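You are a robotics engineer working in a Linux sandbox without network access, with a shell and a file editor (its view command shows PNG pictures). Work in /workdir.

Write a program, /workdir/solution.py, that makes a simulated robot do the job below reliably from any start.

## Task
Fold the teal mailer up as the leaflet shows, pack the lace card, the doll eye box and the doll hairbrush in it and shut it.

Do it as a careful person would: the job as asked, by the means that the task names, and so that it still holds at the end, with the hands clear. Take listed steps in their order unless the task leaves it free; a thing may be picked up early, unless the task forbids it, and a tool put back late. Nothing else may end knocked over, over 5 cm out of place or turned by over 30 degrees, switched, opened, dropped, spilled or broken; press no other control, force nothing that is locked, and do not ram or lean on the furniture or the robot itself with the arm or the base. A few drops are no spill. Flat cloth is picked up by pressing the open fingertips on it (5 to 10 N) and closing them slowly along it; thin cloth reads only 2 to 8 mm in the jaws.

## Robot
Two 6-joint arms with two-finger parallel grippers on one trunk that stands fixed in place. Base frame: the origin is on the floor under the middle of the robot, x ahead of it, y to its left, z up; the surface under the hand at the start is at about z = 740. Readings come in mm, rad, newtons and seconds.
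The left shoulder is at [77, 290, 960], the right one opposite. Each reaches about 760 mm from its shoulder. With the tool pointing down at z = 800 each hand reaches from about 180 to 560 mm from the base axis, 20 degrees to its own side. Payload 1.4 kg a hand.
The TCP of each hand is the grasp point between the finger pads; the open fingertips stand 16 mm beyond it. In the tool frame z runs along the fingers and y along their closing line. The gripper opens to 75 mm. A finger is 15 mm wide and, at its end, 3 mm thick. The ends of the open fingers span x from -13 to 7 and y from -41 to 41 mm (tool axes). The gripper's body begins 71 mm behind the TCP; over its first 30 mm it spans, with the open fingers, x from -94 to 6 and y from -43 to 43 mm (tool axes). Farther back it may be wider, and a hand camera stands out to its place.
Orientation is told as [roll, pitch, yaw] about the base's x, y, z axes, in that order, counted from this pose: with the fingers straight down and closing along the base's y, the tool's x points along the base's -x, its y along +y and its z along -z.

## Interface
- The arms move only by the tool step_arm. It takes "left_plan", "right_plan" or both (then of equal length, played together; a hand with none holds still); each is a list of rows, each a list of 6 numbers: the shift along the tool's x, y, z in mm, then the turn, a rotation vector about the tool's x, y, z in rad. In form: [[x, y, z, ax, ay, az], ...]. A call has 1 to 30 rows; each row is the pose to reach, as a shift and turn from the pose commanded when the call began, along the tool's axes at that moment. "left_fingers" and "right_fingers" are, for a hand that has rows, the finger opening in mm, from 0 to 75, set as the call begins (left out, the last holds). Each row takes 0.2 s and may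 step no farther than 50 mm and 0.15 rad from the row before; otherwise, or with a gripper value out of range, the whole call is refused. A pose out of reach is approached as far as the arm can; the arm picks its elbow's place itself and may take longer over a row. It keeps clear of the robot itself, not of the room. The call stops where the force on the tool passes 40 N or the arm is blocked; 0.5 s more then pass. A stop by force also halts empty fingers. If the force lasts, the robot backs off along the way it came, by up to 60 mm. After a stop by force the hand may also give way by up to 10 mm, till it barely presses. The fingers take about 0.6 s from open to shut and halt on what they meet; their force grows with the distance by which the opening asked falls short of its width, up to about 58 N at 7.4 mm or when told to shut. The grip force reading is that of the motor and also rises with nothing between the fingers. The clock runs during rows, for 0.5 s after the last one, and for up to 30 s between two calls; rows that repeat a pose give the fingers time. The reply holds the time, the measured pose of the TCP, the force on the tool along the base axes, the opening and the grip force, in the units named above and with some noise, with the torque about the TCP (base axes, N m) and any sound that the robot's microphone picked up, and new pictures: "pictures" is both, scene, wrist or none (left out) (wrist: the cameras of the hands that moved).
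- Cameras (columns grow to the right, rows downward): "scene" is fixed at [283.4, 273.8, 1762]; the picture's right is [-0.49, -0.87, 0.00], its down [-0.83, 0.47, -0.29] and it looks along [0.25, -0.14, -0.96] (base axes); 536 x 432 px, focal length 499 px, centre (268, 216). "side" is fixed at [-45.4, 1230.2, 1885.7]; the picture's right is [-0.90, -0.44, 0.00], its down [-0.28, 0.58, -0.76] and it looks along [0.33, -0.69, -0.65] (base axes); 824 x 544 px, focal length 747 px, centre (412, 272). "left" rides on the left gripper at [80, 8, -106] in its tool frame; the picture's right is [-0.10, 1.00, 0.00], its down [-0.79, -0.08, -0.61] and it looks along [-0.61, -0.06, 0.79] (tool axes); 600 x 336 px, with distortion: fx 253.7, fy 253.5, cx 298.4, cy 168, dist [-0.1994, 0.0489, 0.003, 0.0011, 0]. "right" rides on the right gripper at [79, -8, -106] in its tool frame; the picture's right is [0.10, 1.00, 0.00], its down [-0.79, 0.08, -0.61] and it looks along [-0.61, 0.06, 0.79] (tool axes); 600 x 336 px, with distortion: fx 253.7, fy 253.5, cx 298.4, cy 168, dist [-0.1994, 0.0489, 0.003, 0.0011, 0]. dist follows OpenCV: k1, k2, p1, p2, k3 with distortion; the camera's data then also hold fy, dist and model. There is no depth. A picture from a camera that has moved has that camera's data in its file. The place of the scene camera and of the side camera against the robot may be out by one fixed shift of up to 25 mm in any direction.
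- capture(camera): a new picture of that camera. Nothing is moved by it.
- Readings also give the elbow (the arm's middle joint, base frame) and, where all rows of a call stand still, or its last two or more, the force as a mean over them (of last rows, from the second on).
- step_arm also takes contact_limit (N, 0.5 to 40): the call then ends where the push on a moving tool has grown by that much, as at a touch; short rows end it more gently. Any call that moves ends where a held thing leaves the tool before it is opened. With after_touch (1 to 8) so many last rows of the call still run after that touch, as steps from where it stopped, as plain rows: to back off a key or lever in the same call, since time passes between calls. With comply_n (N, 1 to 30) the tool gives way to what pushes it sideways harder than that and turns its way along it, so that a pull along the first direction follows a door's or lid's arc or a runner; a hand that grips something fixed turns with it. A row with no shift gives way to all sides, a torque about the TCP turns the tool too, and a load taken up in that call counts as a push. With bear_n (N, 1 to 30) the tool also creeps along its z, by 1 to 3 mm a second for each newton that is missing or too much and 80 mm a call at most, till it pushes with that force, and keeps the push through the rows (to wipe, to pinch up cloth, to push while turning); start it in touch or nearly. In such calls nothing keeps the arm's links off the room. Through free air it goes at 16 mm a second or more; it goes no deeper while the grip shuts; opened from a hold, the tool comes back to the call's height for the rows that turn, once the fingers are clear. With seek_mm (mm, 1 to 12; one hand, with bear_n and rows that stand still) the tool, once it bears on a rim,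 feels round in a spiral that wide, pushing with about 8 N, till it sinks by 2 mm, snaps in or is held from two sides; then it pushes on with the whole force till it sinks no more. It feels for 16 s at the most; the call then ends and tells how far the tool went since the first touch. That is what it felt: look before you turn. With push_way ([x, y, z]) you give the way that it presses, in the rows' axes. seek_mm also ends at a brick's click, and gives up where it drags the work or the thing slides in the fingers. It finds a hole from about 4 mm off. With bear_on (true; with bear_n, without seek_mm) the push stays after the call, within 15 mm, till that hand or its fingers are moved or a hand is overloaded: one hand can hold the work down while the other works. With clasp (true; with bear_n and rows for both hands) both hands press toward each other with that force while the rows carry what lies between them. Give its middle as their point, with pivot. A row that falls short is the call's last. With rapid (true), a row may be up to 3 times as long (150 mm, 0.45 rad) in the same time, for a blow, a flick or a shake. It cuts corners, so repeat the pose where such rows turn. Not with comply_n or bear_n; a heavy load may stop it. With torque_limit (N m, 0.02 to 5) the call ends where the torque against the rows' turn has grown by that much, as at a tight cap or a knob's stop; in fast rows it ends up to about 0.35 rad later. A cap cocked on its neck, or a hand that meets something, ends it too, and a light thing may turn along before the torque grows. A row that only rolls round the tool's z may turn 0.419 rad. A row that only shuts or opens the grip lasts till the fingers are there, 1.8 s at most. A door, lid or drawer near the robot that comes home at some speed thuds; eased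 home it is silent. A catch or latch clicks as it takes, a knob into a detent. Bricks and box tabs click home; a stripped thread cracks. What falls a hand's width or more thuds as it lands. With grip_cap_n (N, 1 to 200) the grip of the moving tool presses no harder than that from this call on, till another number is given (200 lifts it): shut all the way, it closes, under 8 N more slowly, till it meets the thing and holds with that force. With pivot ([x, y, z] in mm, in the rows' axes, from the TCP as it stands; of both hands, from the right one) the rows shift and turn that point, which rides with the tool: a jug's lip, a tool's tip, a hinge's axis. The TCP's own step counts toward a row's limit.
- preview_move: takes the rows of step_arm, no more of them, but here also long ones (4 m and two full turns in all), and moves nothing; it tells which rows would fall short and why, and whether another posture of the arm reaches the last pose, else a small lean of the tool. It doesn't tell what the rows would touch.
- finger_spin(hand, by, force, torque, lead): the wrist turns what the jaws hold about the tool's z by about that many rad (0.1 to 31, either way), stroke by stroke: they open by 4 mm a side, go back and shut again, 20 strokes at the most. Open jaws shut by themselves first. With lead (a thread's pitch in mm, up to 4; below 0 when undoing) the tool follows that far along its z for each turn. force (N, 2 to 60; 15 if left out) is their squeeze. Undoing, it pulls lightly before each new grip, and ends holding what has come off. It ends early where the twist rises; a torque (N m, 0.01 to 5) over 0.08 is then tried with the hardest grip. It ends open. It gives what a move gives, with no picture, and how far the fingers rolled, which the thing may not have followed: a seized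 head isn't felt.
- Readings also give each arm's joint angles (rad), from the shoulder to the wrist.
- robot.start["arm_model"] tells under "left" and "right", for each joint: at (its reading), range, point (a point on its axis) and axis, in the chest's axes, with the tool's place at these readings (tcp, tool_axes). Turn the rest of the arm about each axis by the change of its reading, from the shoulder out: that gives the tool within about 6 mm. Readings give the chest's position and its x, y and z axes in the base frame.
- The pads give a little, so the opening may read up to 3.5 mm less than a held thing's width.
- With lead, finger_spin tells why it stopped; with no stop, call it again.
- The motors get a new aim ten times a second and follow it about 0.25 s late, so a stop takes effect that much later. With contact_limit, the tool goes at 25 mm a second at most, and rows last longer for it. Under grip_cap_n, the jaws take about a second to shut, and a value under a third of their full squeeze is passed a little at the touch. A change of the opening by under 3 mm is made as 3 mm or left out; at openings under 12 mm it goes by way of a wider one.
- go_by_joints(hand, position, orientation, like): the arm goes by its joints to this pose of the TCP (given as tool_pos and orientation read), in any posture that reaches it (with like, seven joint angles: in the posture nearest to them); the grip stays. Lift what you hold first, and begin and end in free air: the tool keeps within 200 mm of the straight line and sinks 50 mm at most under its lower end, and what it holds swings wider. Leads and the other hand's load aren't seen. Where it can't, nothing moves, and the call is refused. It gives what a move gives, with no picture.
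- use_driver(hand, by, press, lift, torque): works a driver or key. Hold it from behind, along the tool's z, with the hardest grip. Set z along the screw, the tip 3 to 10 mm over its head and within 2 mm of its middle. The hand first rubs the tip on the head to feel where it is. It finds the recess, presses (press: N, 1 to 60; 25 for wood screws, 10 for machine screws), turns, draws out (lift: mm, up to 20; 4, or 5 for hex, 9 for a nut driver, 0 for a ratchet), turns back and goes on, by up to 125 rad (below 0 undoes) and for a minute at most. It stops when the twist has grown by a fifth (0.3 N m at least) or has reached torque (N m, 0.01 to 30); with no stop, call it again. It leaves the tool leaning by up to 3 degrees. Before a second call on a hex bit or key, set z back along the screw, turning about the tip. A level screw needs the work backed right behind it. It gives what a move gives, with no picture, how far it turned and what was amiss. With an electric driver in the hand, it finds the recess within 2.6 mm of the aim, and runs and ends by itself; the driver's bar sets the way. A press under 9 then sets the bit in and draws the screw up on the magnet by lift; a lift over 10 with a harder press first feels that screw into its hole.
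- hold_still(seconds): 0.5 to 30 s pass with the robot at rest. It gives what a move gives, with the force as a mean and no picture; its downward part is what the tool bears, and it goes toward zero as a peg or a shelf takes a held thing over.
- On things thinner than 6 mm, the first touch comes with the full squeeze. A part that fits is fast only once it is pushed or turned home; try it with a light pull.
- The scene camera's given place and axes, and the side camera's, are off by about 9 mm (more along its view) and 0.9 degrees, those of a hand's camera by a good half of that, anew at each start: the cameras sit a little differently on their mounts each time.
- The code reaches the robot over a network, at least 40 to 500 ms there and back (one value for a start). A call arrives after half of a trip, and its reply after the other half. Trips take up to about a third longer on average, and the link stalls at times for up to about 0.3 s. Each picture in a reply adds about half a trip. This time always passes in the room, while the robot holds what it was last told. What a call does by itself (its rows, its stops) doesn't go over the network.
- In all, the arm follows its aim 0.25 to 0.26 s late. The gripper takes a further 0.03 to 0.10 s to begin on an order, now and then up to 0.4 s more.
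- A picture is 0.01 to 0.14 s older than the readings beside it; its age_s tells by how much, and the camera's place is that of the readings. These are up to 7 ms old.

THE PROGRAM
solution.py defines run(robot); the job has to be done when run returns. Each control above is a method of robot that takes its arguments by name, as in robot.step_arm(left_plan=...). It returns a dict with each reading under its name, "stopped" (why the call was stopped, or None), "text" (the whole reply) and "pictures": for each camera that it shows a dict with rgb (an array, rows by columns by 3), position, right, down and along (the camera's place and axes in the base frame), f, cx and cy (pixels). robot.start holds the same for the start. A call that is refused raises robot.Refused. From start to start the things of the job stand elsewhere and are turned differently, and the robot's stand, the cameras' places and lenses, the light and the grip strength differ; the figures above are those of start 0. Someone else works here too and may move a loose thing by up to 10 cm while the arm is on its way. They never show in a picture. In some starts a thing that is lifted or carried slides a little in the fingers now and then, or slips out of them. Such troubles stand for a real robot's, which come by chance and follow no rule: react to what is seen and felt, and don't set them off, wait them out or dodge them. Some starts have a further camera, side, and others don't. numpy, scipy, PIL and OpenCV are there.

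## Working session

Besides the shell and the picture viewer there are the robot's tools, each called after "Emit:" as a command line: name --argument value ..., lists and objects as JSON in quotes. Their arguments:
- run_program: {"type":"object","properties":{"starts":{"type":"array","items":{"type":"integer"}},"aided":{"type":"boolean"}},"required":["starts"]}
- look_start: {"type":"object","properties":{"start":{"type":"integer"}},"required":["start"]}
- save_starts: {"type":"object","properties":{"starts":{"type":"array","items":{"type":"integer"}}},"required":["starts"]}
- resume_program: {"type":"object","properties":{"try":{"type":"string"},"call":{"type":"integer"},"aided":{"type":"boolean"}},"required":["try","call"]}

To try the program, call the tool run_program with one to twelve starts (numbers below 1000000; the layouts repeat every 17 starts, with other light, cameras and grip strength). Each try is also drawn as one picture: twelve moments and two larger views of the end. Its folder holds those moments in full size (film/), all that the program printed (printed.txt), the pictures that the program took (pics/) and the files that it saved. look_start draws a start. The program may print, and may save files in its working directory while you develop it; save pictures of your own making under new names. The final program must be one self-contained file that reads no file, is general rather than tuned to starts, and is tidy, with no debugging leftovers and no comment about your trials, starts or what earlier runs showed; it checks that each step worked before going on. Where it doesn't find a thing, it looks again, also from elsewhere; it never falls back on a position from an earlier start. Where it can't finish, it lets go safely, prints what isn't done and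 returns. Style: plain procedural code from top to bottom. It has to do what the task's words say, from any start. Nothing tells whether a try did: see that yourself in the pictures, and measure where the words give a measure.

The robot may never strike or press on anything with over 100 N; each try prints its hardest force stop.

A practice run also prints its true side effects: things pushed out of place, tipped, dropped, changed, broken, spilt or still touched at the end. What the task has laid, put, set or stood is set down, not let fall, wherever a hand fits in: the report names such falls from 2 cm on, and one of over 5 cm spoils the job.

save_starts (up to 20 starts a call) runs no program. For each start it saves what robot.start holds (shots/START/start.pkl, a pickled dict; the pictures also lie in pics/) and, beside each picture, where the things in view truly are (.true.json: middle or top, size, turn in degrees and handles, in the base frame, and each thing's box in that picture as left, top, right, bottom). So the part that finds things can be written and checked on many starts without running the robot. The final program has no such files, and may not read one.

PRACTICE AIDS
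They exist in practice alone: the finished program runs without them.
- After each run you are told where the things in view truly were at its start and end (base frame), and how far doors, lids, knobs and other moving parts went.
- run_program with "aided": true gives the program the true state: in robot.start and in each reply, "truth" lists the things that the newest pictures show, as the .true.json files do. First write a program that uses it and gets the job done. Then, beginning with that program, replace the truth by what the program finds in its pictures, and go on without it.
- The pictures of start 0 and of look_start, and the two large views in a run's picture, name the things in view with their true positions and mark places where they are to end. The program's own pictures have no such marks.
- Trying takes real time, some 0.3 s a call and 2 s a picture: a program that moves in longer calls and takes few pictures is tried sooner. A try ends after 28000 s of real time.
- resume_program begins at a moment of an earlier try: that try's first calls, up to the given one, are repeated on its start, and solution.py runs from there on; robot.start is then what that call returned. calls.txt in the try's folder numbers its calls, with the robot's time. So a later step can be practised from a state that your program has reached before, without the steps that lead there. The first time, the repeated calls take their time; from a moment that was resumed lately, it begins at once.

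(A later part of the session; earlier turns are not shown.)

```bash
cd /workdir && cat src/d_vision3.py src/e_start.py src/f_hand.py
```

```text
# ---------------------------------------------------------------- finding the things and the furniture

def oblong(first, last, half):
    return vec([(first, -half), (last, -half), (last, half), (first, half)])


def oval(middle, long, short):
    angles = np.linspace(0, 2 * np.pi, 16, endpoint=False)
    return np.c_[middle + long * np.cos(angles), short * np.sin(angles)]


# Each thing's parts: outline, bottom, top, and the colours of top and sides relative to the table's.
TAN, WHITE, PURPLE, BROWN = vec(1.25, 1, 0.68), vec(1.3, 1.3, 1.27), vec(0.38, 0.3, 0.52), vec(0.6, 0.46, 0.32)
LOOKS = {"lace card": [(oblong(-38, 38, 20), 6, 8, TAN, 0.7 * TAN), (oblong(-28, 28, 21.5), 0, 14, WHITE, 0.75 * WHITE),
                       (oblong(-6.5, 6.5, 22), 0, 16, PURPLE, PURPLE)],
         "doll eye box": [(oblong(-26, 26, 20), 0, 16, vec(1.4, 1.38, 1.3), 0.8 * PURPLE), (oval(0, 18, 9), 16, 16, 0.9 * WHITE, WHITE)],
         "doll hairbrush": [(oblong(-47, 0, 6.5), 0, 12, TAN, 0.75 * TAN), (oval(22, 25, 17), 0, 8, TAN, 0.75 * TAN),
                            (oval(22, 18, 11), 8, 14, BROWN, BROWN)]}
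UNDERSIDES = {"lace card": LOOKS["lace card"], "doll eye box": [(oblong(-26, 26, 20), 0, 16, 1.25 * PURPLE, 0.8 * PURPLE)],
              "doll hairbrush": LOOKS["doll hairbrush"][:2]}
SIZES = {"lace card": (76, 44), "doll eye box": (52, 40), "doll hairbrush": (94, 34)}
THING_MIDDLE, SURE = TABLE + 8, 0.55


def contrast(ratios):
    """Colours relative to the table's, as logarithms in which hue counts for more than brightness."""
    logs = np.log(ratios)
    level = logs.mean(-1, keepdims=True)
    return np.clip(level, -0.7, 0.3) + 2.5 * (logs - level)


def contrast_map(view, corner, size, pitch):
    """The contrast to the table on the plane through the things' middles; 0 where that is hidden, teal or furniture."""
    rgb, clear = [from_above(view, image, corner, size, THING_MIDDLE, pitch)
                  for image in (view.picture["rgb"] + np.float32(4), view.free * (view.tint < 0.22))]
    x, y = np.meshgrid(*[corner[i] + np.arange(0, size[i], pitch) - S.station[i] for i in (0, 1)], indexing="ij")
    clear = (clear > 0.9) & (x > TABLE_EDGE + 3) & (x < 285) & ((y > np.where(x > 185, 68, 30)) | ((abs(x - 85) < 90) & (abs(y + 145) < 105)))
    if clear.sum() < 50:
        return 0 * rgb
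    rough = contrast(np.maximum(rgb, 4) / np.median(rgb[clear], axis=0))
    bare = (clear & (abs(rough).max(2) < 0.2)).astype(np.float32)[..., None]
    table, weight = [cv2.blur(image, (int(90 / pitch),) * 2) for image in (rough * bare, bare)]
    return ((rough - table / (weight[..., None] + 0.05)) * clear[..., None]).astype(np.float32)


def thing_picture(parts, yaw, parallax, pitch, blur):
    """How a thing should look in a contrast map, and the patch of the map by which that is judged."""
    half = int((58 + 9 * abs(parallax).max()) / pitch)
    image = np.zeros((2 * half + 1, 2 * half + 1, 3), np.float32)
    for z in range(0, 17, 2):
        for outline, bottom, top, top_colour, side_colour in parts:
            if bottom <= z <= top:
                cells = (outline @ turn([0, 0, yaw])[:2, :2].T + (z - 8) * parallax) / pitch + half
                colour = contrast(top_colour if z == top else side_colour).tolist()
                cv2.fillPoly(image, [np.round(16 * cells[:, ::-1]).astype(np.int32)], colour, shift=4)
    patch = cv2.dilate(image.any(2).astype(np.float32), cv2.getStructuringElement(cv2.MORPH_ELLIPSE, (1 + 2 * int(7 / pitch),) * 2))
    return cv2.GaussianBlur(image, (0, 0), blur / pitch), patch


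def match_thing(view, name, middle, reach, yaws, pitch, taken):
    """How well (up to 1) a thing fits a view near a point, but not at taken ones, and at which place (x, y, yaw)."""
    sight = vec(*middle[:2], THING_MIDDLE) - view.camera[:3, 3]
    parallax, blur = np.clip(sight[:2] / -sight[2], -3, 3), np.linalg.norm(sight) / view.picture["f"]
    corner = vec(middle[:2]) - reach - 62 - 9 * abs(parallax).max()
    seen = contrast_map(view, corner, 2 * (middle[:2] - corner), pitch)
    for place in taken:
        cv2.circle(seen, ((place[:2] - corner)[::-1] / pitch).astype(int).tolist(), int(38 / pitch), (0, 0, 0), -1)
    best = -1, None
    for yaw, parts in product(yaws, [LOOKS[name]] + [UNDERSIDES[name]] * (name in S.dropped)):
        image, patch = thing_picture(parts, yaw, parallax, pitch, blur)
        energy = cv2.matchTemplate((seen ** 2).sum(2), patch, cv2.TM_CCORR) + (image ** 2).sum()
        _, fit, _, (column, row) = cv2.minMaxLoc(2 * cv2.matchTemplate(seen, image, cv2.TM_CCORR) / energy)
        if fit > best[0]:
            best = fit, vec(*(corner + pitch * (vec(row, column) + len(image) // 2)), yaw)
    return best


def best_match(view, name, middle, reach, taken=()):
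    yaws = np.radians(np.arange(0, 360 if name == "doll hairbrush" else 180, 15))
    place = match_thing(view, name, middle, reach, yaws, 2.5, taken)[1]
    return match_thing(view, name, place, 8, place[2] + np.radians(np.arange(-12, 13, 2)), 1.0, taken)


def locate_thing(view, name, middle, reach):
    """The best fit of a thing, and its place, where none of the other things fits better."""
    taken = []
    for _ in LOOKS:
        fit, place = best_match(view, name, middle, reach, taken)
        if fit < SURE or all(best_match(view, rival, place, 8, taken)[0] < fit for rival in LOOKS if rival != name):
            return fit, place
        taken.append(place)
    return 0, place


# The table's front edge and the other work (boxes with a rounded skin), counted from the middle of the nearer row of red hair strips.
TABLE_EDGE = -225
FURNITURE = [((-174, -38, 0), (174, 33, 27), 0), ((-80, -142, 87), (-80, -142, 87), 73), ((-205, -190, 0), (-20, -95, 70), 0),
             ((178, -360, 0), (330, 70, 130), 0), ((212, -360, 0), (330, 70, 280), 0), ((272, 232, 0), (400, 663, 280), 0),
             ((-174, -326, 0), (174, -250, 27), 0)]


def locate_station(views):
    """The middle of the row of red strips that has no other to its left, and how well it was seen."""
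    corner, size, pitch, red, seen = vec(100, -700), (750, 1000), 3.0, 0, 0.01
    for view in views:
        rgb = view.picture["rgb"].astype(np.float32)
        red += from_above(view, (rgb[..., 0] > 1.7 * rgb[..., 1] + 5) * view.free, corner, size, TABLE + 18, pitch)
        seen += from_above(view, view.free, corner, size, TABLE + 18, pitch)
    row = np.zeros((141, 121), np.float32)
    for x in np.arange(-140, 141, 56):
        for y, weight in ((0, 1), (288, -1)):
            cv2.ellipse(row, (12 + round(y / pitch), 70 + round(x / pitch)), (8, 5), 0, 0, 360, weight, -1)
    _, fit, _, (column, line) = cv2.minMaxLoc(cv2.matchTemplate(red / seen, cv2.GaussianBlur(row, (0, 0), 2), cv2.TM_CCORR))
    return corner + pitch * vec(line + 70, column + 12), fit / (row > 0).sum()


# ---------------------------------------------------------------- getting ready

PARKED = {hand: frame(turn([0, 0, 0.5 * s]) @ turn([0, -0.25, 0]) @ DOWN, [230, 430 * s, 1020]) for hand, s in SIDES.items()}


def begin(robot):
    S.robot, S.reply, S.stand, S.clicks, S.caution, S.aside = robot, robot.start, np.zeros(6), 0, 0, np.zeros(3)
    S.arms = {hand: make_arm(robot.start, hand) for hand in HANDS}
    S.fixed_cameras, S.obstacles, S.things, S.packed, S.dropped, S.working = {}, [], {}, [], set(), "right"
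    S.mailer = make_mailer(400, 150, 0)
    for hand in HANDS:
        S.arms[hand].goal = read_pose(robot.start, hand)


def park(hand):
    here = true_pose(hand)
    jump(hand, frame(here[:3, :3], [*here[:2, 3], max(here[2, 3], 1000)]))
    travel(hand, PARKED[hand], 75)


def find_blank(scene):
    """Finds the flat blank roughly: in the scene camera's view, or else with the left hand's."""
    for lookout in (None, (370, 330, 90, 0), (370, 180, 90, 0)):
        for view in views_from("left", [lookout]) if lookout else [scene]:
            place, fit = search_mailer(view, np.radians(np.arange(-60, 61, 3)))
            if fit > 0.6:
                S.mailer.place = place
                return
    raise Trouble("the blank was not found")


def viewpoints(hand, count):
    """Varied poses of a hand from which its camera sees much of the blank, in a short order."""
    arm, room, random, chosen = S.arms[hand], surroundings(hand), np.random.default_rng(len(S.sightings)), []
    middle = spot(40, 0, 0)
    middle = middle + unit(arm.points[0] - middle) * (1, 1, 0) * np.clip(np.hypot(*(arm.points[0] - middle)[:2]) - 510, 0, 130)
    for _ in range(300 * count):
        place = middle + random.uniform((-130, -200, 70), (60, 200, 190))
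        heading = np.arctan2(*(place - arm.points[0])[1::-1])
        R = turn([0, 0, heading + random.uniform(-1.6, 1.6)]) @ turn([*random.uniform(-0.6, 0.6, 2), 0]) @ DOWN
        pose = frame(R, place)
        eye, sight = apply(pose, [80, 0, -106]), R @ vec(-0.4, 0, 0.9)
        if sight[2] > -0.65 or np.linalg.norm(eye + sight * (TABLE - eye[2]) / sight[2] - middle) > 110 or place[0] > 560:
            continue
        q, miss = motor_angles(hand, pose, arm.q)
        if miss < 0.5 and min((q - arm.usable[:, 0]).min(), (arm.usable[:, 1] - q).min()) > 0.15 and room(q, 75) > 35:
            chosen.append((q[5], pose))
        if len(chosen) == count:
            break
    return [pose for _, pose in sorted(chosen, key=lambda c: c[0])]


def learn_arm(hand):
    """Looks at the flat blank from many poses and calibrates the arm by it."""
    for count in (12, 6, 6):
        for number, pose in enumerate(viewpoints(hand, count)):
            if has_room(hand, pose):
                travel(hand, pose, 75 * (number % 2))
                call("hold_still", seconds=0.5)
                known = sum(s.hand == hand for s in S.sightings)
                if add_sighting(take_view(hand), wide=known < 4) and known in (0, 1, 3):
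                    calibrate()
        if calibrate()[hand] >= 10:
            return travel(hand, PARKED[hand], 75)
    raise Trouble(f"the {hand} hand's pictures of the blank do not agree")


def learn_robot():
    """Calibrates both arms and the scene camera on the flat blank, which has to lie still meanwhile."""
    S.sightings, S.stand = [], np.zeros(6)
    for hand in HANDS:
        S.arms[hand].errors = ARM_GUESS.copy()
        park(hand)
    before = take_view("scene")
    find_blank(before)
    for hand in HANDS:
        learn_arm(hand)
    cameras = [locate_camera(view, S.mailer, FIXED_SPREAD, (30, 20, 12, 6, 3, 3))[0] for view in (before, take_view("scene"))]
    corners = apply(on_table(*S.mailer.place), np.pad(PANELS["floor"].outline, ((0, 0), (0, 1))))
    if abs(project(before.picture, cameras[0], corners) - project(before.picture, cameras[1], corners)).max() > 2:
        raise Trouble("the blank has been moved")
    S.fixed_cameras["scene"] = cameras[1]


def survey_table():
    """Finds the other work on the table, which is to be kept clear of, and the things."""
    views = [take_view("scene")] + views_from("right", LOOKOUTS[:3])
    S.station, fit = locate_station(views)
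    if fit < 0.3:
        raise Trouble("the other work on the table was not made out")
    S.obstacles = [(vec(low) + (*S.station, TABLE), vec(high) + (*S.station, TABLE), skin) for low, high, skin in FURNITURE]
    find_things(LOOKS, views)


def get_ready():
    for step in (learn_robot, survey_table):
        for tries_left in (2, 1, 0):
            try:
                step()
                break
            except Trouble as trouble:
                if not tries_left:
                    raise
                back_off(trouble)


# ---------------------------------------------------------------- keeping clear

def make_hand_balls():
    """Balls that fill the hand (tool frame): middle, radius and the sign with which each follows the opening."""
    balls = []
    for z, back, thick in ((14, -7.5, 3.3), (6, -10, 4), (-4, -17, 5), (-15, -27, 7), (-28, -39, 11), (-44, -55, 19), (-62, -90, 20)):
        for x in np.linspace(back + thick / 2, 8 - thick / 2, 2 + int((8 - back) / max(thick, 9))):
            balls += [(x, s * thick / 2, z, thick / 2, s) for s in (-1, 1)]
    balls += [(x, y, -86, 16, 0) for x in np.linspace(-80, -8, 4) for y in np.linspace(-31, 31, 4)]
    balls += [(-44, 0, z, 32, 0) for z in (-115, -140, -166)] + [(-82, 0, -112, 16, 0)]
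    balls += [(x, 0, z, 8, 0) for x, z in ((0, -120), (20, -119), (40, -118), (60, -117))] + [(88, 0, -113, 22, 0)]
    return vec(balls)


HAND_BALLS = make_hand_balls()
THING_BALL = 10.0
PLATFORM = (vec(-300, -430, 815), vec(150, 430, 892), 0)


def make_panel_sides():
    """For each panel, the lines (normal, distance) around it."""
    sides = np.zeros((len(PANELS), 8, 3))
    for number, panel in enumerate(PANELS.values()):
        hull = cv2.convexHull(panel.outline.astype(np.float32))[:, 0].astype(float)
        normals = unit(np.roll(hull, -1, 0) - hull)[:, ::-1] * (1, -1)
        sides[number] = np.c_[normals, (normals * hull).sum(1)][np.arange(8) % len(hull)]
    return sides


PANEL_SIDES = make_panel_sides()


def arm_balls(hand, q, opening):
    """The middles and radii of balls that fill a hand and its arm at these motor angles."""
    arm = S.arms[hand]
    M, axes, points = forward(arm, link_angles(arm.errors, q, 0, weight_torques(arm, q)))
    middles = apply(M, np.vstack([HAND_BALLS[:, :3] + np.outer(HAND_BALLS[:, 4], (0, opening / 2, 0)), arm.load]))
    along = unit(points[3] - points[2])
    over = np.cross(along, axes[2])
    bend = points[2] + 60 * (0.97 * over + 0.24 * along) * np.sign(np.dot(over, points[2] - points[1]) + 1e-9)
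    links = [(points[4] + 25 * SIDES[hand] * axes[4], 38), (points[3], 38), ((points[3] + points[4]) / 2, 36), (points[2], 50)]
    links += [(bend + t * (points[3] - bend), 36) for t in np.linspace(0, 0.8, 5)]
    links += [(points[1] + t * (points[2] - points[1]), 45) for t in (0.3, 0.55, 0.8)]
    middles = np.vstack([middles, [p for p, _ in links]])
    return apply(base_pose(arm, arm.errors, S.stand), middles), np.r_[HAND_BALLS[:, 3], [THING_BALL] * len(arm.load), [r for _, r in links]]


def panel_gaps(poses, middles, radii):
    """The gap between each panel and each ball."""
    local = np.einsum("pji,pnj->pni", poses[:, :3, :3], middles - poses[:, None, :3, 3])
    beside = (np.einsum("pki,pni->pnk", PANEL_SIDES[..., :2], local[..., :2]) - PANEL_SIDES[:, None, :, 2]).max(2)
    return np.hypot(np.maximum(beside, 0), np.maximum(abs(local[..., 2] - CARD / 2) - CARD / 2, 0)) - radii


def box_gaps(box, middles, radii):
    """The gap between each ball and a box (low corner, high corner, thickness of a rounded skin)."""
    return np.linalg.norm(middles - np.clip(middles, box[0], box[1]), axis=1) - box[2] - radii


def guarded_balls(hand, aim):
    """Balls along an arm's commanded pose, as large as the robot keeps clear of its other arm."""
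    M, _, points = forward(S.arms[hand], aim)
    middles = np.vstack([np.linspace(points[2], points[3], 7), np.linspace(points[3], points[4], 3)[1:],
                         np.linspace(points[5], apply(M, [-44, 0, -70]), 3)])
    return middles, np.r_[[66] * 7, [48] * 5]


def balls_gap(a, b):
    return (cdist(a[0], b[0]) - a[1][:, None] - b[1]).min()


def other(hand):
    return HANDS[1 - HANDS.index(hand)]


def thing_balls(name, place):
    """The middles of balls that fill a thing where it lies."""
    half = vec(SIZES[name]) / 2 - THING_BALL + 1
    return apply(on_table(*place), [(u, v, 8) for u in np.linspace(-half[0], half[0], 5) for v in (-half[1], half[1])])


def things_gap(middles, radii, but=None):
    gaps = [(cdist(thing_balls(name, place), middles) - radii).min() for name, place in S.things.items() if name != but]
    return min(gaps, default=np.inf) - THING_BALL


def surroundings(hand, target=None):
    """A function that tells how much room a hand and its arm have at given motor angles and opening.

    With a thing as their target, the fingers may touch that and the table.
    """
    poses, mate = vec(list(panel_poses(S.mailer).values())), S.arms[other(hand)]
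    mate_balls, mate_guard = arm_balls(other(hand), mate.q, mate.opening), guarded_balls(other(hand), mate.aim)
    first = (HAND_BALLS[:, 2] > -35).sum() if target else 0

    def room(q, opening):
        middles, radii = arm_balls(hand, q, opening)
        gaps = [(middles[:, 2] - TABLE - radii)[first:].min(), panel_gaps(poses, middles, radii).min(), things_gap(middles, radii, target),
                balls_gap((middles, radii), mate_balls) - 10, balls_gap(guarded_balls(hand, q), mate_guard) + 10,
                box_gaps(PLATFORM, middles[:-3], radii[:-3]).min() - 21]
        return min(gaps + [box_gaps(box, middles, radii).min() for box in S.obstacles])
    return room


def joint_line(a, b):
    count = int(np.ceil(max(abs(b - a) / vec(0.07, 0.07, 0.08, 0.12, 0.12, 0.14)))) + 1
    return list(np.linspace(a, b, count + 1)[1:])


def posture(hand, pose):
    """The motor angles for a true pose, or None where it is out of reach."""
    arm = S.arms[hand]
    wrist = apply(pose, [-44, 0, -166]) - arm.points[0]
    if np.hypot(*wrist[:2]) > 610:
        return None
    heading = arm.axes[0, 2] * np.arctan2(wrist[1], wrist[0])
    for seed in (arm.q, *[vec(heading, 0.5, 1.6, 0.6, 1.57, roll) for roll in (0, 1.5, -1.5)]):
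        q, miss = motor_angles(hand, pose, seed)
        if miss < 1:
            return q
    return None


def find_way(hand, ends, opening, margin):
    """Motor angles on a way between two ends (motor angles, pose) that keeps a margin from everything, or None."""
    room, random, stops = surroundings(hand), np.random.default_rng(S.caution), [q for q, _ in ends]
    slack = [(q, room(q, opening)) for q in stops]

    def link(a, b):
        clear = all(room(q, opening) > min([margin] + [gap - 2 + margin * abs(q - e).max() for e, gap in slack]) for q in joint_line(a, b))
        return clear * (1e-3 + np.linalg.norm(b - a))

    links = vec([[0, link(*stops)], [0, 0]])
    for attempt in range(70):
        lengths, previous = dijkstra(links, directed=False, indices=0, return_predecessors=True)
        if np.isfinite(lengths[1]):
            aims, at = [], 1
            while at:
                aims, at = joint_line(stops[previous[at]], stops[at]) + aims, previous[at]
            return aims
        q, pose = ends[attempt % 2]
        stop = motor_angles(hand, raised(pose, random.normal(0, 40, 3) + (UP - pose[:3, 2]) * random.uniform(0, 120)), q)[0]
        if attempt % 5 == 4:
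            stop = stop + (motor_angles(hand, PARKED[hand], stops[0])[0] - stop) * random.uniform(0.3, 1, 6)
        stop = np.clip(stop, *(S.arms[hand].usable + (0.15, -0.15)).T)
        if room(stop, opening) > margin:
            links = np.pad(links, (0, 1))
            for i in {0, 1, *np.argsort([np.linalg.norm(s - stop) for s in stops])[:6].tolist()}:
                links[i, -1] = link(stops[i], stop)
            stops.append(stop)
    return None


def travel(hand, pose, fingers=None):
    """Takes a hand through free air to a true pose, by a detour where the direct way is too tight.

    The other hand makes way if it is idle. Fingers open or close only half way there, so that they catch nothing they have just left.
    """
    arm, end = S.arms[hand], posture(hand, pose)
    if end is None:
        raise out_of_reach(hand, pose)
    mate = other(hand)
    guard = guarded_balls(mate, S.arms[mate].aim)
    in_way = min(balls_gap(guarded_balls(hand, q), guard) for q in np.linspace(arm.q, end, 6)[1:]) < 35 + S.caution
    if in_way and fingertip(mate)[2] > TABLE + 200 and not len(S.arms[mate].load) and pose is not PARKED[hand]:
        travel(mate, PARKED[mate])
    for margin in sorted({22 + S.caution, 22, 15, 9}, reverse=True):
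        aims = find_way(hand, [(arm.q, true_pose(hand)), (end, pose)], max(fingers or 0, arm.opening), margin)
        if aims:
            aims += [end + np.sign(end - ([arm.q] + aims)[-2]) * (FRICTION + arm.errors[12:18])] * 2
            arm.goal, arm.push, arm.extra = pose, np.zeros(3), np.zeros(3)
            if fingers is not None and abs(fingers - arm.opening) > 10 and fingertip(hand)[2] < TABLE + 200:
                send({hand: aims[:len(aims) // 2]})
                aims = aims[len(aims) // 2:]
            return send({hand: aims}, {hand: fingers})
    raise Trouble(f"the {hand} hand finds no free way to {pose[:3, 3].round()}")


# ---------------------------------------------------------------- placing the fingertips

def attitude(pointing, camera_side):
    """The tool's axes for fingers that point one way, with the hand's camera (tool x) toward another."""
    z = unit(pointing)
    x = unit(camera_side - z * np.dot(camera_side, z))
    return vec([x, np.cross(z, x), z]).T


def leaning(way, degrees):
    """Pointing down, and by so many degrees along a level way."""
    return unit(way) * np.sin(np.radians(degrees)) - UP * np.cos(np.radians(degrees))


def tip_at(R, point, tip=TIP):
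    return frame(R, vec(point) - R @ tip)
```

```bash
cd /workdir && cat src/f_look.py src/g_fold.py src/h_walls.py
```

```text
# ---------------------------------------------------------------- looking

# Where the right hand looks down on the table from: x, y, its camera's bearing and its lean away from that.
LOOKOUTS = [(410, -10, 90, -5), (420, -170, 90, -5), (400, -340, -90, -5), (330, -120, 180, 0), (450, -150, 200, 15)]


def high_pose(x, y, camera, lean, height):
    toward = turn([0, 0, np.radians(camera)])[:, 0]
    return tip_at(attitude(leaning(-toward, lean), toward), (x, y, TABLE + height))


def has_room(hand, pose):
    q = posture(hand, pose)
    return q is not None and surroundings(hand)(q, 0) > 28


def views_from(hand, lookouts):
    views = []
    for pose in [high_pose(*lookout, 210) for lookout in lookouts]:
        if has_room(hand, pose):
            travel(hand, pose, 0)
            call("hold_still", seconds=0.5)
            views.append(take_view(hand))
    return views


def stand_by(*hands):
    """Takes hands to where they are out of the way and their cameras see the mailer."""
    for hand in hands:
        s = SIDES[hand]
        points = np.linspace(S.mailer.place[:2] + (-40, 160 * s), (300, 260 * s), 4)
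        poses = [high_pose(*point, camera * s, 10, 230) for point in points for camera in (70, 95)]
        travel(hand, next((pose for pose in poses if has_room(hand, pose)), PARKED[hand]), 0)
        if S.arms[hand].lost:
            jump(hand, S.arms[hand].goal)


def look(changed=(), hands=HANDS):
    """Reads the mailer's place and folds, of which some may have changed; searches for it if need be. Gives the views."""
    for _ in range(3):
        try:
            stand_by(*hands)
        except Trouble as trouble:
            if hands != HANDS:
                raise
            back_off(trouble)
            continue
        call("hold_still", seconds=0.5)
        views, known = [take_view(name) for name in (*hands, "scene")], S.mailer
        results = [(read_mailer(views, changed), S.mailer)]
        for view in views[::-1]:
            if results[-1][0] > 0.8:
                break
            S.mailer = refolded({}, known)
            S.mailer.place = search_mailer(view, known.place[2] + np.radians(np.arange(-45, 46, 3)))[0]
            results.append((read_mailer(views, changed), S.mailer))
        share, S.mailer = max(results, key=lambda result: result[0])
        if share > 0.7:
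            return views
        changed = FOLDS
    raise Trouble("the mailer could not be made out")


def make_sure(hand):
    """Checks from close by that the mailer is still where it was last seen."""
    view = take_view(hand)
    found, expected = rim_counts([view], [view.camera], S.mailer, PANELS, 6)
    if found.sum() < 0.45 * expected.sum() - 10:
        raise Trouble("the mailer is not where it was")


def find_things(names, views=()):
    """Finds things in these views (but the left hand's, which is too far off), or else from one lookout after the other."""
    missing, lookouts = list(names), list(LOOKOUTS)
    while missing:
        for name in list(missing):
            fits = [locate_thing(view, name, vec(S.station[0] + 30, -160), 310) for view in views if view.name != "left"]
            fit, place = max(fits, key=lambda result: result[0], default=(0, None))
            if fit > SURE:
                S.things[name] = place
                missing.remove(name)
        if missing and not lookouts:
            raise Trouble(f"the {missing[0]} was not found")
        if missing:
            views = views_from("right", [lookouts.pop(0)])


def withdraw(hand):
    """Stops a hand pressing; it lets go of the card, or puts a thing back where it took it, and rises."""
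    arm, width = S.arms[hand], S.reply[hand + "_grip_width"]
    arm.goal, arm.push, arm.extra, arm.contact = true_pose(hand), np.zeros(3), np.zeros(3), TIP
    if len(arm.load):
        if width > 5 and "left the tool" not in str(S.reply["stopped"]):
            return put_on_table(*S.taken)
        S.dropped.add(S.taken[0])
    arm.load = np.zeros((0, 3))
    if fingertip(hand)[2] < TABLE + 215:
        inward = unit((arm.points[0] - fingertip(hand)) * (1, 1, 0)) * (arm.q[ELBOW] < 0.9)
        send({hand: [arm.q] * 4}, {hand: min(width + 20 * (width > min(arm.opening + 1, 6)), 75)}, grip_cap_n=200)
        for back in (72, 45, 20):
            pose = raised(arm.goal, (98 - back) * UP - back * arm.goal[:3, 2] + 15 * inward)
            q = posture(hand, pose)
            if q is not None and box_gaps(PLATFORM, *arm_balls(hand, q, 0))[:-3].min() > 25:
                return follow(hand, [pose], step=10)


def back_off(trouble):
    """Withdraws both hands, first the one that moved last, as the other may be holding the mailer down."""
    print("Backing off:", trouble)
    waiting = [S.working, other(S.working)]
    for hand in waiting * 3:
        try:
            if hand in waiting:
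                withdraw(hand)
                waiting.remove(hand)
        except Trouble as more:
            print("Backing off:", more)


# ---------------------------------------------------------------- working on the mailer

def spot(u, v, z):
    """A point given in the mailer's frame."""
    return apply(on_table(*S.mailer.place), [u, v, z])


def way(u, v, z=0.0):
    """A direction given in the mailer's frame."""
    return on_table(*S.mailer.place)[:3, :3] @ vec(u, v, z)


def bearing(degrees):
    """A level direction, counted from the mailer's u toward its v."""
    return way(np.cos(np.radians(degrees)), np.sin(np.radians(degrees)))


def aimed(heading, lean, camera):
    """The tool's axes for fingers that lean toward one bearing with the camera toward another."""
    return attitude(leaning(bearing(heading), lean), bearing(camera))


def slanted(along, across, camera):
    """The tool's axes for fingers that lean by so many degrees toward the mailer's u and v."""
    return attitude(way(*np.tan(np.radians([along, across])), -1), bearing(camera))


def resting(R, point, opening=0.0):
    """The pose in which the middle of the fingertips is over a point and their lowest corner as high as it."""
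    corners = vec([(x, y, 0) for x in (-6.8, 6.7) for y in (-opening / 2 - 3.3, opening / 2 + 3.3)]) @ R.T
    return tip_at(R, point - UP * corners[:, 2].min())


def press_down(hand, R, point, opening=0.0, force=12.0):
    """Sets the fingertips on a point and leaves them pressing there."""
    pose = resting(R, point, opening)
    travel(hand, raised(pose, 28 * UP), opening)
    make_sure(hand)
    follow(hand, [raised(pose, 6 * UP)], step=8)
    follow(hand, [pose, pose], step=2, push=[0 * UP, -force * UP])


def lift_off(hand, height=28):
    pose = tip_at(S.arms[hand].goal[:3, :3], fingertip(hand))
    follow(hand, [pose, raised(pose, height * UP)], step=12)


# Where a fingertip may bear on the blank to slide it, on the hand's own side: the panel, u and how far out.
DRAG_POINTS = [("{} outer", 0, 145), ("{} outer", 42, 145), ("{} outer", -42, 145), ("{} back ear", 100, 120), ("lid", 190, 60),
               ("front", -100, 60), ("floor", -35, 65), ("floor", 35, 65), ("floor", 10, 0)]


def drag_paths(hand, goal, choices, opening=0):
    """Yields the poses in which a hand's fingertips can slide the blank to a place, with the motor angles at both ends.

    They go a little beyond the place, as they slip on the card.
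    """
    s, room, poses = SIDES[hand], surroundings(hand), panel_poses(S.mailer)
    for (panel, u, v), camera in product(choices, (90 * s, -90 * s, 130, -130, 180)):
        x, _, z = apply(poses[panel.format(hand)], (u, v * s, 0))
        if z > TABLE + 7 or x < S.station[0] + TABLE_EDGE + 10 + opening / 2:
            continue
        grip = inverse(poses["floor"]) @ resting(aimed(0, 0, camera), spot(u, v * s, CARD))
        shift = (on_table(*goal) @ grip - poses["floor"] @ grip)[:3, 3]
        beyond = unit(shift) * min(0.45 * np.linalg.norm(shift), 10)
        path = [raised(on_table(*(S.mailer.place + t * (goal - S.mailer.place))) @ grip, t * beyond) for t in np.linspace(0, 1, 8)]
        postures = [posture(hand, pose) for pose in (raised(path[0], 8 * UP), raised(path[0], 30 * UP), raised(path[-1], 30 * UP))]
        if all(q is not None for q in postures) and room(postures[0], opening) > 4:
            if min(box_gaps(PLATFORM, *arm_balls(hand, q, 0))[:-3].min() for q in postures) > 45:
                yield path, postures[1:]


def plan_drag(goal):
    """The paths toward a place or half way there, and their end: for both hands if they have room, else for one with open fingers."""
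    for stop in (goal, (S.mailer.place + goal) / 2):
        rights = list(drag_paths("right", stop, DRAG_POINTS))
        for left, left_ends in drag_paths("left", stop, DRAG_POINTS if rights else []):
            for right, right_ends in rights:
                gaps = [(balls_gap(guarded_balls("left", a), guarded_balls("right", b)), balls_gap(arm_balls("left", a, 0), arm_balls("right", b, 0)))
                        for a, b in zip(left_ends, right_ends)]
                if np.min(gaps) > 30 and np.linalg.norm(apply(left[0], TIP) - apply(right[0], TIP)) > 120:
                    return {"left": left, "right": right}, stop
    for stop, choice, hand in product((goal, stop), (("floor", 15, 0), ("floor", 0, 50), ("{} outer", 0, 135)), HANDS):
        for path, _ in drag_paths(hand, stop, [choice], 70):
            return {hand: path}, stop
    raise Trouble("neither hand gets at the blank")


def drag(goal):
    """Slides the blank toward a place under the fingertips."""
    (paths, goal), aims = plan_drag(goal), {}
    opening, force = (0, 6) if len(paths) == 2 else (70, 9)
    for hand, path in paths.items():
        press_down(hand, path[0][:3, :3], apply(path[0], TIP), opening, force)
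    count = max(len(between(*path[:2], 7, 0.04)) for path in paths.values())
    for hand, path in paths.items():
        rows = [part_way(A, B, k / count) for A, B in zip(path, path[1:]) for k in range(1, count + 1)]
        pushes = [force * (0.45 * unit(path[-1][:3, 3] - path[0][:3, 3]) - UP)] * (len(rows) + 5)
        aims[hand] = aims_along(hand, rows[:1] * 2 + rows + rows[-1:] * 3, pushes)
    send(aims)
    S.mailer.place = S.mailer.place + 0.8 * (goal - S.mailer.place)
    for hand in paths:
        lift_off(hand)


def panel_at(name, angle):
    """A panel's pose with its own fold at another angle."""
    return panel_poses(refolded({name: angle}))[name]


def sweep(hand, name, points, attitudes, angles, pushes, most):
    """Leads the fingertips round a crease with a point of its panel, or one for each angle; forces are along the flat blank's axes."""
    poses = [panel_at(name, angle) for angle in angles]
    tips = map(apply, poses, np.broadcast_to(points, (len(poses), 3)))
    guide(hand, list(map(tip_at, map(attitudes, angles), tips)), [M[:3, :3] for M in poses], pushes, most)
    S.mailer.angles[name] = angles[-1]


def bear(hand, *forces):
    """Presses with one force after the other, from wherever the fingertips have got to."""
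    for force in forces:
        follow(hand, [tip_at(S.arms[hand].goal[:3, :3], fingertip(hand))], step=8, push=force)


def turned(pose, point, rotation):
    """A pose turned about a point by a rotation vector."""
    R = turn(rotation)
    return frame(R, point - R @ point) @ pose


def pinch_poses(name, point, R, span, angles):
    """Poses of a hand with one fingertip beside a flap's edge and the other on its crease, as it tilts about that."""
    axis = way(*PANELS[name].axis)
    out = np.cross(UP, axis)
    middle = spot(*point, 0) - out * (span / 2 - 1.5)
    start = turned(resting(R, middle, span + 5), middle + out * span / 2, -axis * CARD / span)
    return [turned(start, middle - out * (span / 2 + 3) + CARD * UP, axis * np.radians(angle)) for angle in angles]


def pinch_up(hand, name, point, R, end, span, lean_in):
    """Raises a flat flap: pinches it between its edge and its crease and tilts the hand.

    The arm may lean inward meanwhile with some N, which keeps the finger on the crease from sliding.
    """
    poses = pinch_poses(name, point, R, span, np.r_[0, 0.3, np.linspace(6, end, 8), 0.62 * end])
    inward = lean_in * np.cross(way(*PANELS[name].axis), UP)
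    travel(hand, raised(poses[0], 28 * UP), span + 5)
    make_sure(hand)
    follow(hand, [raised(poses[0], 6 * UP)], step=8)
    settle(hand)
    follow(hand, poses[:2], step=2, push=[0 * UP, -15 * UP])
    follow(hand, poses[1:2], push=inward - 15 * UP, fingers=span - 10, rest=7, grip_cap_n=9)
    follow(hand, poses[2:-1], step=14, push=inward - 13 * UP)
    follow(hand, poses[-1:], step=14, push=-8 * UP)
    follow(hand, poses[-1:], push=-8 * UP, fingers=75, rest=1, grip_cap_n=200)
    follow(hand, [poses[-1], raised(poses[-1], -30 * poses[-1][:3, 2])], step=12)
    S.mailer.angles[name] = 0.57 * end - 7


# ---------------------------------------------------------------- the front and back walls

def slide_blank(goal, within):
    """Slides the mailer, with its side walls still down, till it is within so many mm of a place, or nearly so after many drags."""
    goal = goal + S.aside
    for drags in range(8):
        miss = S.mailer.place - goal
        if max(np.hypot(*miss[:2]), 200 * abs(miss[2])) < within * max(1, drags / 2 - 0.5):
            return
        clear_way(goal)
        drag(goal)
        look()
    raise Trouble("the blank would not slide to its place")


def flat_place():
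    return vec(min(379, S.station[0] - 57), 113, 0)


WALLS_PLACE = vec(389, 116, 0)
# The flaps that are creased first, so that a finger gets under them: hand, point of the edge, lean, camera and pinch_up's figures.
CREASES = {"right inner": ("right", (0, -248.2), 26, 180, 48, 70, 0), "front": ("left", (-133.8, 50), 0, 90, 42, 70, 0),
           "left inner": ("left", (0, 248.2), 0, 180, 55, 70, 0), "left wing": ("left", (205, 149.9), 35, 180, 60, 64, 2)}


def crease(name):
    hand, point, lean, camera, *figures = CREASES[name]
    slide_blank(flat_place(), 9)
    pinch_up(hand, name, point, aimed(0, lean, camera), *figures)


def lift_back_wall():
    """Slips the shut fingers under the left wing, then behind the lid, and carries the lid and the back wall up."""
    slide_blank(flat_place(), 9)
    press_down("right", aimed(30, 37, 275), spot(-20, 57, CARD), force=13)
    R, nearer = aimed(-75, 60, 180), aimed(-70, 58, 180)
    travel("left", tip_at(nearer, spot(178, 162, 30)), 0)
    follow("left", [tip_at(nearer, spot(178, 158, 6))], step=8)
    follow("left", [tip_at(R, spot(180, 125, 5)), tip_at(R, spot(182, 98, 5))], step=6, push=way(0, -1))
    angles = (2, 4, 7, 10, 14, 18, 23, 28, 34, 40, 47, 54, 61, 68, 75, 82, 89, 96, 103)
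    points = [(182, np.interp(a, (10, 60), (96, 82)), np.interp(a, (10, 60), (5, -4))) for a in angles]
    sweep("left", "back", points, lambda a: R, angles, [(0, -1, np.interp(a, (0, 20, 100), (1.5, 2.5, 1.5))) for a in angles], (2, 2, 4))
    poses = [tip_at(R, apply(panel_at("back", a), points[-1])) for a in range(96, 30, -8)]
    follow("left", poses + [raised(poses[-1], way(5, 90))], step=12)
    S.mailer.angles["back"] = 45
    lift_off("right")


def back_attitude(angle):
    return aimed(-72, np.interp(angle, (30, 45, 90, 110, 130, 150), (68, 72, 76, 76, 68, 56)), 180)


def bend_back_wall():
    """Bends the back wall far forward by the foot of the lid.

    The right hand holds the blank from beyond the lid's sweep, with its fingers wide apart so that the blank cannot turn.
    """
    def pose_at(angle, point):
        return tip_at(back_attitude(angle), apply(panel_at("back", angle), point))

    slide_blank(flat_place(), 18)
    press_down("right", aimed(0, 0, 143), spot(-21, -206, CARD), 75, 15)
    start, point = S.mailer.angles["back"], (147, 72, -6)
    behind = pose_at(start - 17, (150, 72, -6))
    travel("left", raised(behind, way(0, 75)), 0)
    follow("left", [behind], step=8)
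    angles = [angle for angle in (*range(40, 129, 8), 135, 140, 144) if angle > start - 6]
    pushes = np.interp(angles, (start, start + 30, 120, 135, 144), (0, 1.6, 2, 3, 7))
    sweep("left", "back", point, back_attitude, angles, np.outer(pushes, (-0.2, 0, 1)), (1, 2, 3))
    bear("left", *np.outer((11, 13, 15), way(-0.25, 0, -1)))
    S.arms["left"].extra = np.zeros(3)
    sweep("left", "back", point, back_attitude, (138, 128, 116, 104, 92), np.outer((3, 1.3, 1, 0.5, 0), UP), (0.5, 0.5, 0.5))
    follow("left", [pose_at(65, point), raised(pose_at(65, point), way(10, 100, 0))], step=15)
    S.mailer.angles["back"] = 80
    lift_off("right")


def front_attitude(angle):
    return slanted(np.interp(angle, (45, 90, 148), (0, 20, 36)), -np.interp(angle, (45, 90, 148), (18, 30, 40)), 270)


def raise_front_wall():
    """Sets the shut fingers down beside the front wall's edge and carries that round the crease with their side."""
    start, out = S.mailer.angles["front"], way(-1, 0)
    angles = np.linspace(start, 88, 2 + int((88 - start) / 7))
    poses = [panel_at("front", angle) for angle in angles]
    edges = [apply(M, (-133.8, 60, 0)) for M in poses]
    firm, lift = np.interp(angles, (0, 60, 90), (5.5, 2, 1)), np.interp(angles, (20, 45, 90), (1.5, 2.8, 3.2))

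    def at(edge, angle=start):
        return resting(front_attitude(angle), edge + 3.3 * out - min(edges[0][2] - TABLE, 20) * UP)

    travel("left", at(edges[0] + 11 * out + 28 * UP), 0)
    follow("left", [at(edges[0] + 10 * out + 7 * UP)], step=10)
    follow("left", [at(edges[0] + 7 * out), at(edges[0]), at(edges[0])], step=2, push=[-UP, -1.5 * UP, -firm[0] * out - 1.5 * UP])
    guide("left", list(map(at, edges[1:], angles[1:])), [M[:3, :3] for M in poses[1:]], np.c_[firm, 0 * firm, lift][1:], (0, 1, 3))
    S.arms["left"].extra = np.zeros(3)


def fold_front_wall():
    slide_blank(WALLS_PLACE, 7)
    press_down("right", aimed(70, 28, 272), spot(33, 42, CARD), force=13)
    raise_front_wall()
    point, angles = (-119, 60, -4), (95, 105, 115, 125, 132, 138, 143, 148)
    sweep("left", "front", point, front_attitude, angles, np.outer([3, 3, 3, 3, 3.5, 5, 8, 11], UP), (1, 1, 2))
    follow("left", [tip_at(front_attitude(a), apply(panel_at("front", a), point)) for a in range(135, 64, -10)], step=10)
    follow("left", [tip_at(front_attitude(65), spot(-100, 65, 95))], step=15)
    S.mailer.angles["front"] = 80
    lift_off("right")
```

```bash
cd /workdir && cat src/i_sides.py src/l_run.py
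```

```text
# ---------------------------------------------------------------- the ears and the side walls

def rolled(side, outer, bend):
    """The pose of an inner wall with the outer wall at one angle and the two creases above it bent by another in all."""
    top = np.interp(bend, (20, 40, 125, 180), (0, 8, 11, 90))
    angles = {f"{side} outer": outer, f"{side} top": top, f"{side} inner": bend - top}
    return panel_poses(refolded(angles))[f"{side} inner"], angles


def side_bend(side):
    return S.mailer.angles[f"{side} top"] + S.mailer.angles[f"{side} inner"]


def side_pose(side, outer, bend, lean, opening, reach, u=-12, pitch=27):
    """The pose of a hand whose inner fingertip bears on an inner wall, reach mm from its end."""
    s, M = SIDES[side], rolled(side, outer, bend)[0]
    R = turn(way(0, -np.radians(pitch * np.interp(outer, (20, 90), (0.1, 1))))) @ aimed(-90 * s, lean, 180)
    if outer + bend < 66:
        point = apply(M, (u, 248.2 * s, 0)) + reach * leaning(bearing(-90 * s), 24) + way(0, 2.5 * s, -2)
    else:
        point = apply(M, (u, (248.2 - reach) * s, np.interp(bend, (90, 150), (-3.5, 0))))
    return tip_at(R, point + R[:, 1] * np.sign(R[:, 1] @ way(0, s, -1)) * opening / 2)


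def raising_steps(side):
    """(outer, bend, lean, opening, reach) on the way from behind an inner wall to above the upright side.

    The fingers open while the hand still moves inward: a finger that drew back would pull the side down again.
    """
    start, rest = S.mailer.angles[f"{side} outer"], side_bend(side)
    reach = np.clip((73 * np.sin(np.radians(start)) + 70 * np.sin(np.radians(start + rest)) - 7) / np.cos(np.radians(24)), 10, 20)
    steps, opening = [(start, rest, 34, 0, reach)], 0
    for outer, bend, lean in ((3, 0, 34), (8, 0, 34), (14, 0, 34), (21, 0, 34), (30, 40, 34), (38, 43, 34), (46, 45, 34), (54, 46, 34),
                              (62, 47, 34), (70, 48, 33), (77, 49, 30), (84, 50, 26), (90, 53, 22), (90, 62, 14), (90, 71, 7), (90, 80, 7)):
        if outer > start + 2:
            opening, reach = min(opening + 10.5 * (outer > 35), 75), min(reach + 2, 20)
            steps.append((outer, max(bend, rest + np.interp(outer - start, (0, 3, 8, 21), (0, 4, 8, 15))), lean, opening, reach))
    return steps


def ear_pull(hand, opening, height, v=96, u=0):
    return resting(slanted(0, -12 * SIDES[hand], 90 * SIDES[hand]), spot(u, v * SIDES[hand], height), opening)


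def hold_floor(hand):
    """Slides the mailer to where both hands reach it and presses its floor down, out of the other hand's way."""
    if S.mailer.angles["left outer"] > 80:
        slide_box(WALLS_PLACE)
    else:
        slide_blank(WALLS_PLACE, 11)
    if hand == "left":
        press_down(hand, aimed(-40, 17, 171), spot(-19, 27, CARD))
    else:
        press_down(hand, aimed(45, 20, 194), spot(-8, -29, CARD))


# How the hand slants (see slanted) while it sweeps an ear: with the ear open, half way and far in.
EAR_SLANTS = {"left front ear": vec([(24, -39, 92), (27, -44, 135), (-2, -29, 99)]),
              "left back ear": vec([(1, -51, 156), (27, -39, 226), (30, -41, 258)]),
              "right front ear": vec([(26, 32, -89), (26, 46, -140), (-12, 37, -96)]),
              "right back ear": vec([(5, 53, -157), (23, 39, -226), (29, 43, -249)])}


def fold_ear(name):
    side, wall, _ = name.split()
    s = SIDES[side]
    point = (73.5 if wall == "back" else -73.5, s * 136.5, -4)

    def attitude_at(angle):
        return slanted(*[np.interp(angle, (10, 85, 165), column) for column in EAR_SLANTS[name].T])

    def pose_at(angle):
        x, y, z = apply(panel_at(name, angle), point)
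        return tip_at(attitude_at(angle), (x, y, max(z, TABLE + 13)))

    hold_floor(other(side))
    start = S.mailer.angles[name] * (S.mailer.angles[name] > 12)
    travel(side, raised(pose_at(start - 38), way(0, 22 * s, 24)), 0)
    follow(side, [pose_at(start - 38), pose_at(start - 22)], step=8)
    angles = [angle for angle in (-8, 4, 16, 30, 48, 68, 90, 110, 128, 144, 156, 165) if angle > start - 15]
    pushes = np.outer(np.interp(angles, (0, 100, 165), (0.6, 1, 2.4)), UP)
    guide(side, [pose_at(angle) for angle in angles], [panel_at(name, angle)[:3, :3] for angle in angles], pushes, (1, 1, 2.5))
    follow(side, [pose_at(a) for a in (150, 130, 110, 90, 70)], step=12)
    S.mailer.angles[name] = 88
    lift_off(other(side))


def lead_side(side, steps, push, most):
    for outer, bend, lean, opening, reach in steps:
        guide(side, [side_pose(side, outer, bend, lean, opening, reach)], rolled(side, outer, bend)[0][:3, :3], push, most, fingers=opening, slack=15)
        S.mailer.angles.update(rolled(side, outer, bend)[1])


def raise_side(side):
    steps = raising_steps(side)
    first = side_pose(side, *steps[0])
    start = raised(first, way(0, (6.5 + 0.4 * steps[0][4]) * SIDES[side]))
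    travel(side, raised(start, 28 * UP), 0)
    follow(side, [start, first], step=6)
    lead_side(side, steps[1:], (0, 0, 1.7), (1, 3, 3))


def raise_side_again(side):
    """Takes a side that has sprung back between the fingers and stands it up."""
    outer = S.mailer.angles[f"{side} outer"]
    first = side_pose(side, outer, 108, 92 - outer, 68, 24)
    travel(side, raised(first, -np.interp(side_bend(side), (45, 110), (68, 40)) * first[:3, 2] + 10 * UP), 68)
    follow(side, [first], step=6)
    steps = [(angle, 108, 92 - angle, 48, 24) for angle in np.linspace(outer, 91, 7)]
    lead_side(side, steps + [(91, 108, 2, 52, 20), (90, 109, 3, 58, 15)], (0, 0, 0.3), (1, 3, 1))


def pull_walls_up(hand):
    """Presses on the top edges of both ears of the hand's own side and draws them together, which stands their walls up."""
    middle = 0.6 * (S.mailer.angles["front"] - S.mailer.angles["back"])
    aside = np.zeros(3)
    travel(hand, ear_pull(hand, 75, 100, u=middle), 75)
    for _ in range(3):
        follow(hand, [raised(ear_pull(hand, 75, 80, u=middle), aside)], step=8)
        settle(hand)
        follow(hand, [raised(ear_pull(hand, 75, 73, u=middle), aside)] * 2, step=3, push=[0 * UP, -3 * UP])
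        miss = (spot(middle, 96 * SIDES[hand], 0) - fingertip(hand)) * (1, 1, 0)
        if np.linalg.norm(miss) < 4.5:
            break
        aside += 0.6 * miss
    for t in np.r_[-0.2, -0.1, np.linspace(0, 1, 11), 1]:
        opening = min(75 - 40 * t, 75)
        pose = ear_pull(hand, opening, 73 - 10 * max(t, 0), 97, middle * min(1 - t, 1))
        guide(hand, [pose], np.eye(3), -np.interp(t, (-0.3, 0, 1), (3, 10, 16)) * UP, (3, 2.5, 0), fingers=opening, slack=28)
    if fingertip(hand)[2] < TABLE + 57:
        raise Trouble("a finger has slipped off its ear")
    S.mailer.angles.update(front=86, back=86)


def release_ears(hand):
    """Swings the ears under the fingertips back in before it leaves them."""
    for v in (95, 91, 87, 84, 84):
        if (fingertip(hand) - spot(0, 0, 0)) @ way(0, SIDES[hand]) > 86:
            guide(hand, [ear_pull(hand, 35, 62, v)], np.eye(3), way(0, -1.5 * SIDES[hand], -8), (3, 3, 0), slack=60)
    lift_off(hand, 40)


PALM = vec(8, 0, -68)


def astride(side, v, z, pitch=33):
    return tip_at(slanted(pitch, 0, 180), spot(14, v * SIDES[side], z))


def latch_side(side):
    """Presses a side's top down with the palm while the fingers close gently on its two walls, till the tabs click."""
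    def press(force, pitch=33, **options):
        pose = astride(side, 94.5, max(fingertip(side)[2] - TABLE - force / 10, lowest), pitch)
        follow(side, [pose], push=-min(force, most) * UP, jolts=3, **{"rest": 3, **options})

    # The left arm works nearer its shoulder, where it is stiffer.
    lowest, most = (11, 23) if side == "left" else (4, 26)
    arm, S.clicks = S.arms[side], 0
    steps = [(90, 89, 6, 75, 17), (90, 99, 5, 70, 14), (90, 110, 4, 63, 12)]
    lead_side(side, [step for step in steps if step[1] > side_bend(side)], (0, 0, 1.7), (1, 3, 3))
    for step in ((90, 122, 3, 55, 13, -4, 29), (90, 130, 2, 51, 12, 4, 31), (90, 140, 1, 45, 12, 12, 33)):
        guide(side, [side_pose(side, *step)], rolled(side, *step[:2])[0][:3, :3], (0, 0, 1.5), (2, 3, 4), fingers=step[3])
    guide(side, [astride(side, 79, 30), astride(side, 81, 25)], np.eye(3), -UP, (2, 2, 3))
    follow(side, [astride(side, 94, 20)], step=3, fingers=15, rest=6, push=-2 * UP)
    if S.reply[side + "_grip_width"] > 21:
        raise Trouble(f"the {side} inner wall is jammed")
    arm.contact = PALM
    for light in (9, 15, 5, 12):
        press(light, fingers=15)
        for squeeze in (3, 7, 13):
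            if S.reply[side + "_grip_width"] > 10.3:
                press(light, fingers=0, grip_cap_n=squeeze, rest=8)
        if S.reply[side + "_grip_width"] < 6:
            raise Trouble(f"the {side} walls are not between the fingers")
        for force in (16, 19, 22, 24):
            if S.clicks < 2:
                press(force, grip_cap_n=3)
        press(24, fingers=13.5, grip_cap_n=200)
        press(26, 35)
        press(26, 34)
        if S.clicks >= 2:
            break
    for lowest in range(lowest - 2, 3, -2):
        if S.reply[side + "_contact_force"][2] < 31:
            press(26)
    press(14)
    S.mailer.angles.update(side_angles(side, *((90, 180) if S.clicks else (51, 115))))


def leave_top(side):
    follow(side, [astride(side, 94.5, 14)])
    S.arms[side].contact = TIP
    follow(side, [astride(side, 94.5, 16)], fingers=26)
    follow(side, [astride(side, 94.5, 16), raised(astride(side, 94.5, 92), way(-36, 0))], step=12)


def fold_side(side):
    """Stands a side up against its two ears and latches its inner wall over them."""
    ears = [f"{hand} {wall} ear" for hand in {side, "right"} for wall in ("front", "back") if S.mailer.angles[f"{hand} outer"] < 25]
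    look(ears)
    for name in sorted(ears):
        fold([name], 78, fold_ear, name)
    hold_floor(other(side))
    if side_bend(side) < 44 or S.mailer.angles[f"{side} outer"] < 25:
        raise_side(side)
    else:
        raise_side_again(side)
    lift_off(other(side), 55)
    if side == "left":
        pull_walls_up("right")
        latch_side(side)
        release_ears("right")
        leave_top(side)
    else:
        grip_side("left")
        latch_side(side)
        leave_top(side)
        leave_side("left")


# ---------------------------------------------------------------- the job

def fold(names, least, step, *arguments):
    """Repeats a step till the pictures show these folds at so many degrees or more."""
    for tries_left in range(5, -1, -1):
        if min(S.mailer.angles[name] for name in names) >= least:
            S.aside = np.zeros(3)
            return
        if not tries_left:
            raise Trouble(f"the mailer's {names[0]} would not fold")
        try:
            step(*arguments)
        except Trouble as trouble:
            back_off(trouble)
        look(names)


def do_job():
    for name in ("front", "left inner", "left wing"):
        fold([name], 11, crease, name)
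    fold(["back"], 35, lift_back_wall)
    fold(["back"], 72, bend_back_wall)
    fold(["right inner"], 11, crease, "right inner")
    fold(["front"], 73, fold_front_wall)
    fold(["back"], 68, bend_back_wall)
    for name in ("right front ear", "right back ear", "left front ear", "left back ear"):
        fold([name], 72, fold_ear, name)
    for side in HANDS:
        fold([f"{side} outer"], 80, fold_side, side)
    for name in LOOKS:
        pack(name)
    for side in HANDS:
        fold([f"{side} wing"], 82, fold_wing, side)
    fold(["tuck"], 50, bend_tuck)
    fold(["lid"], 83, shut_lid)


def run(robot):
    begin(robot)
    try:
        get_ready()
        do_job()
    except Trouble as trouble:
        back_off(trouble)
        print("Not finished:", trouble)
```

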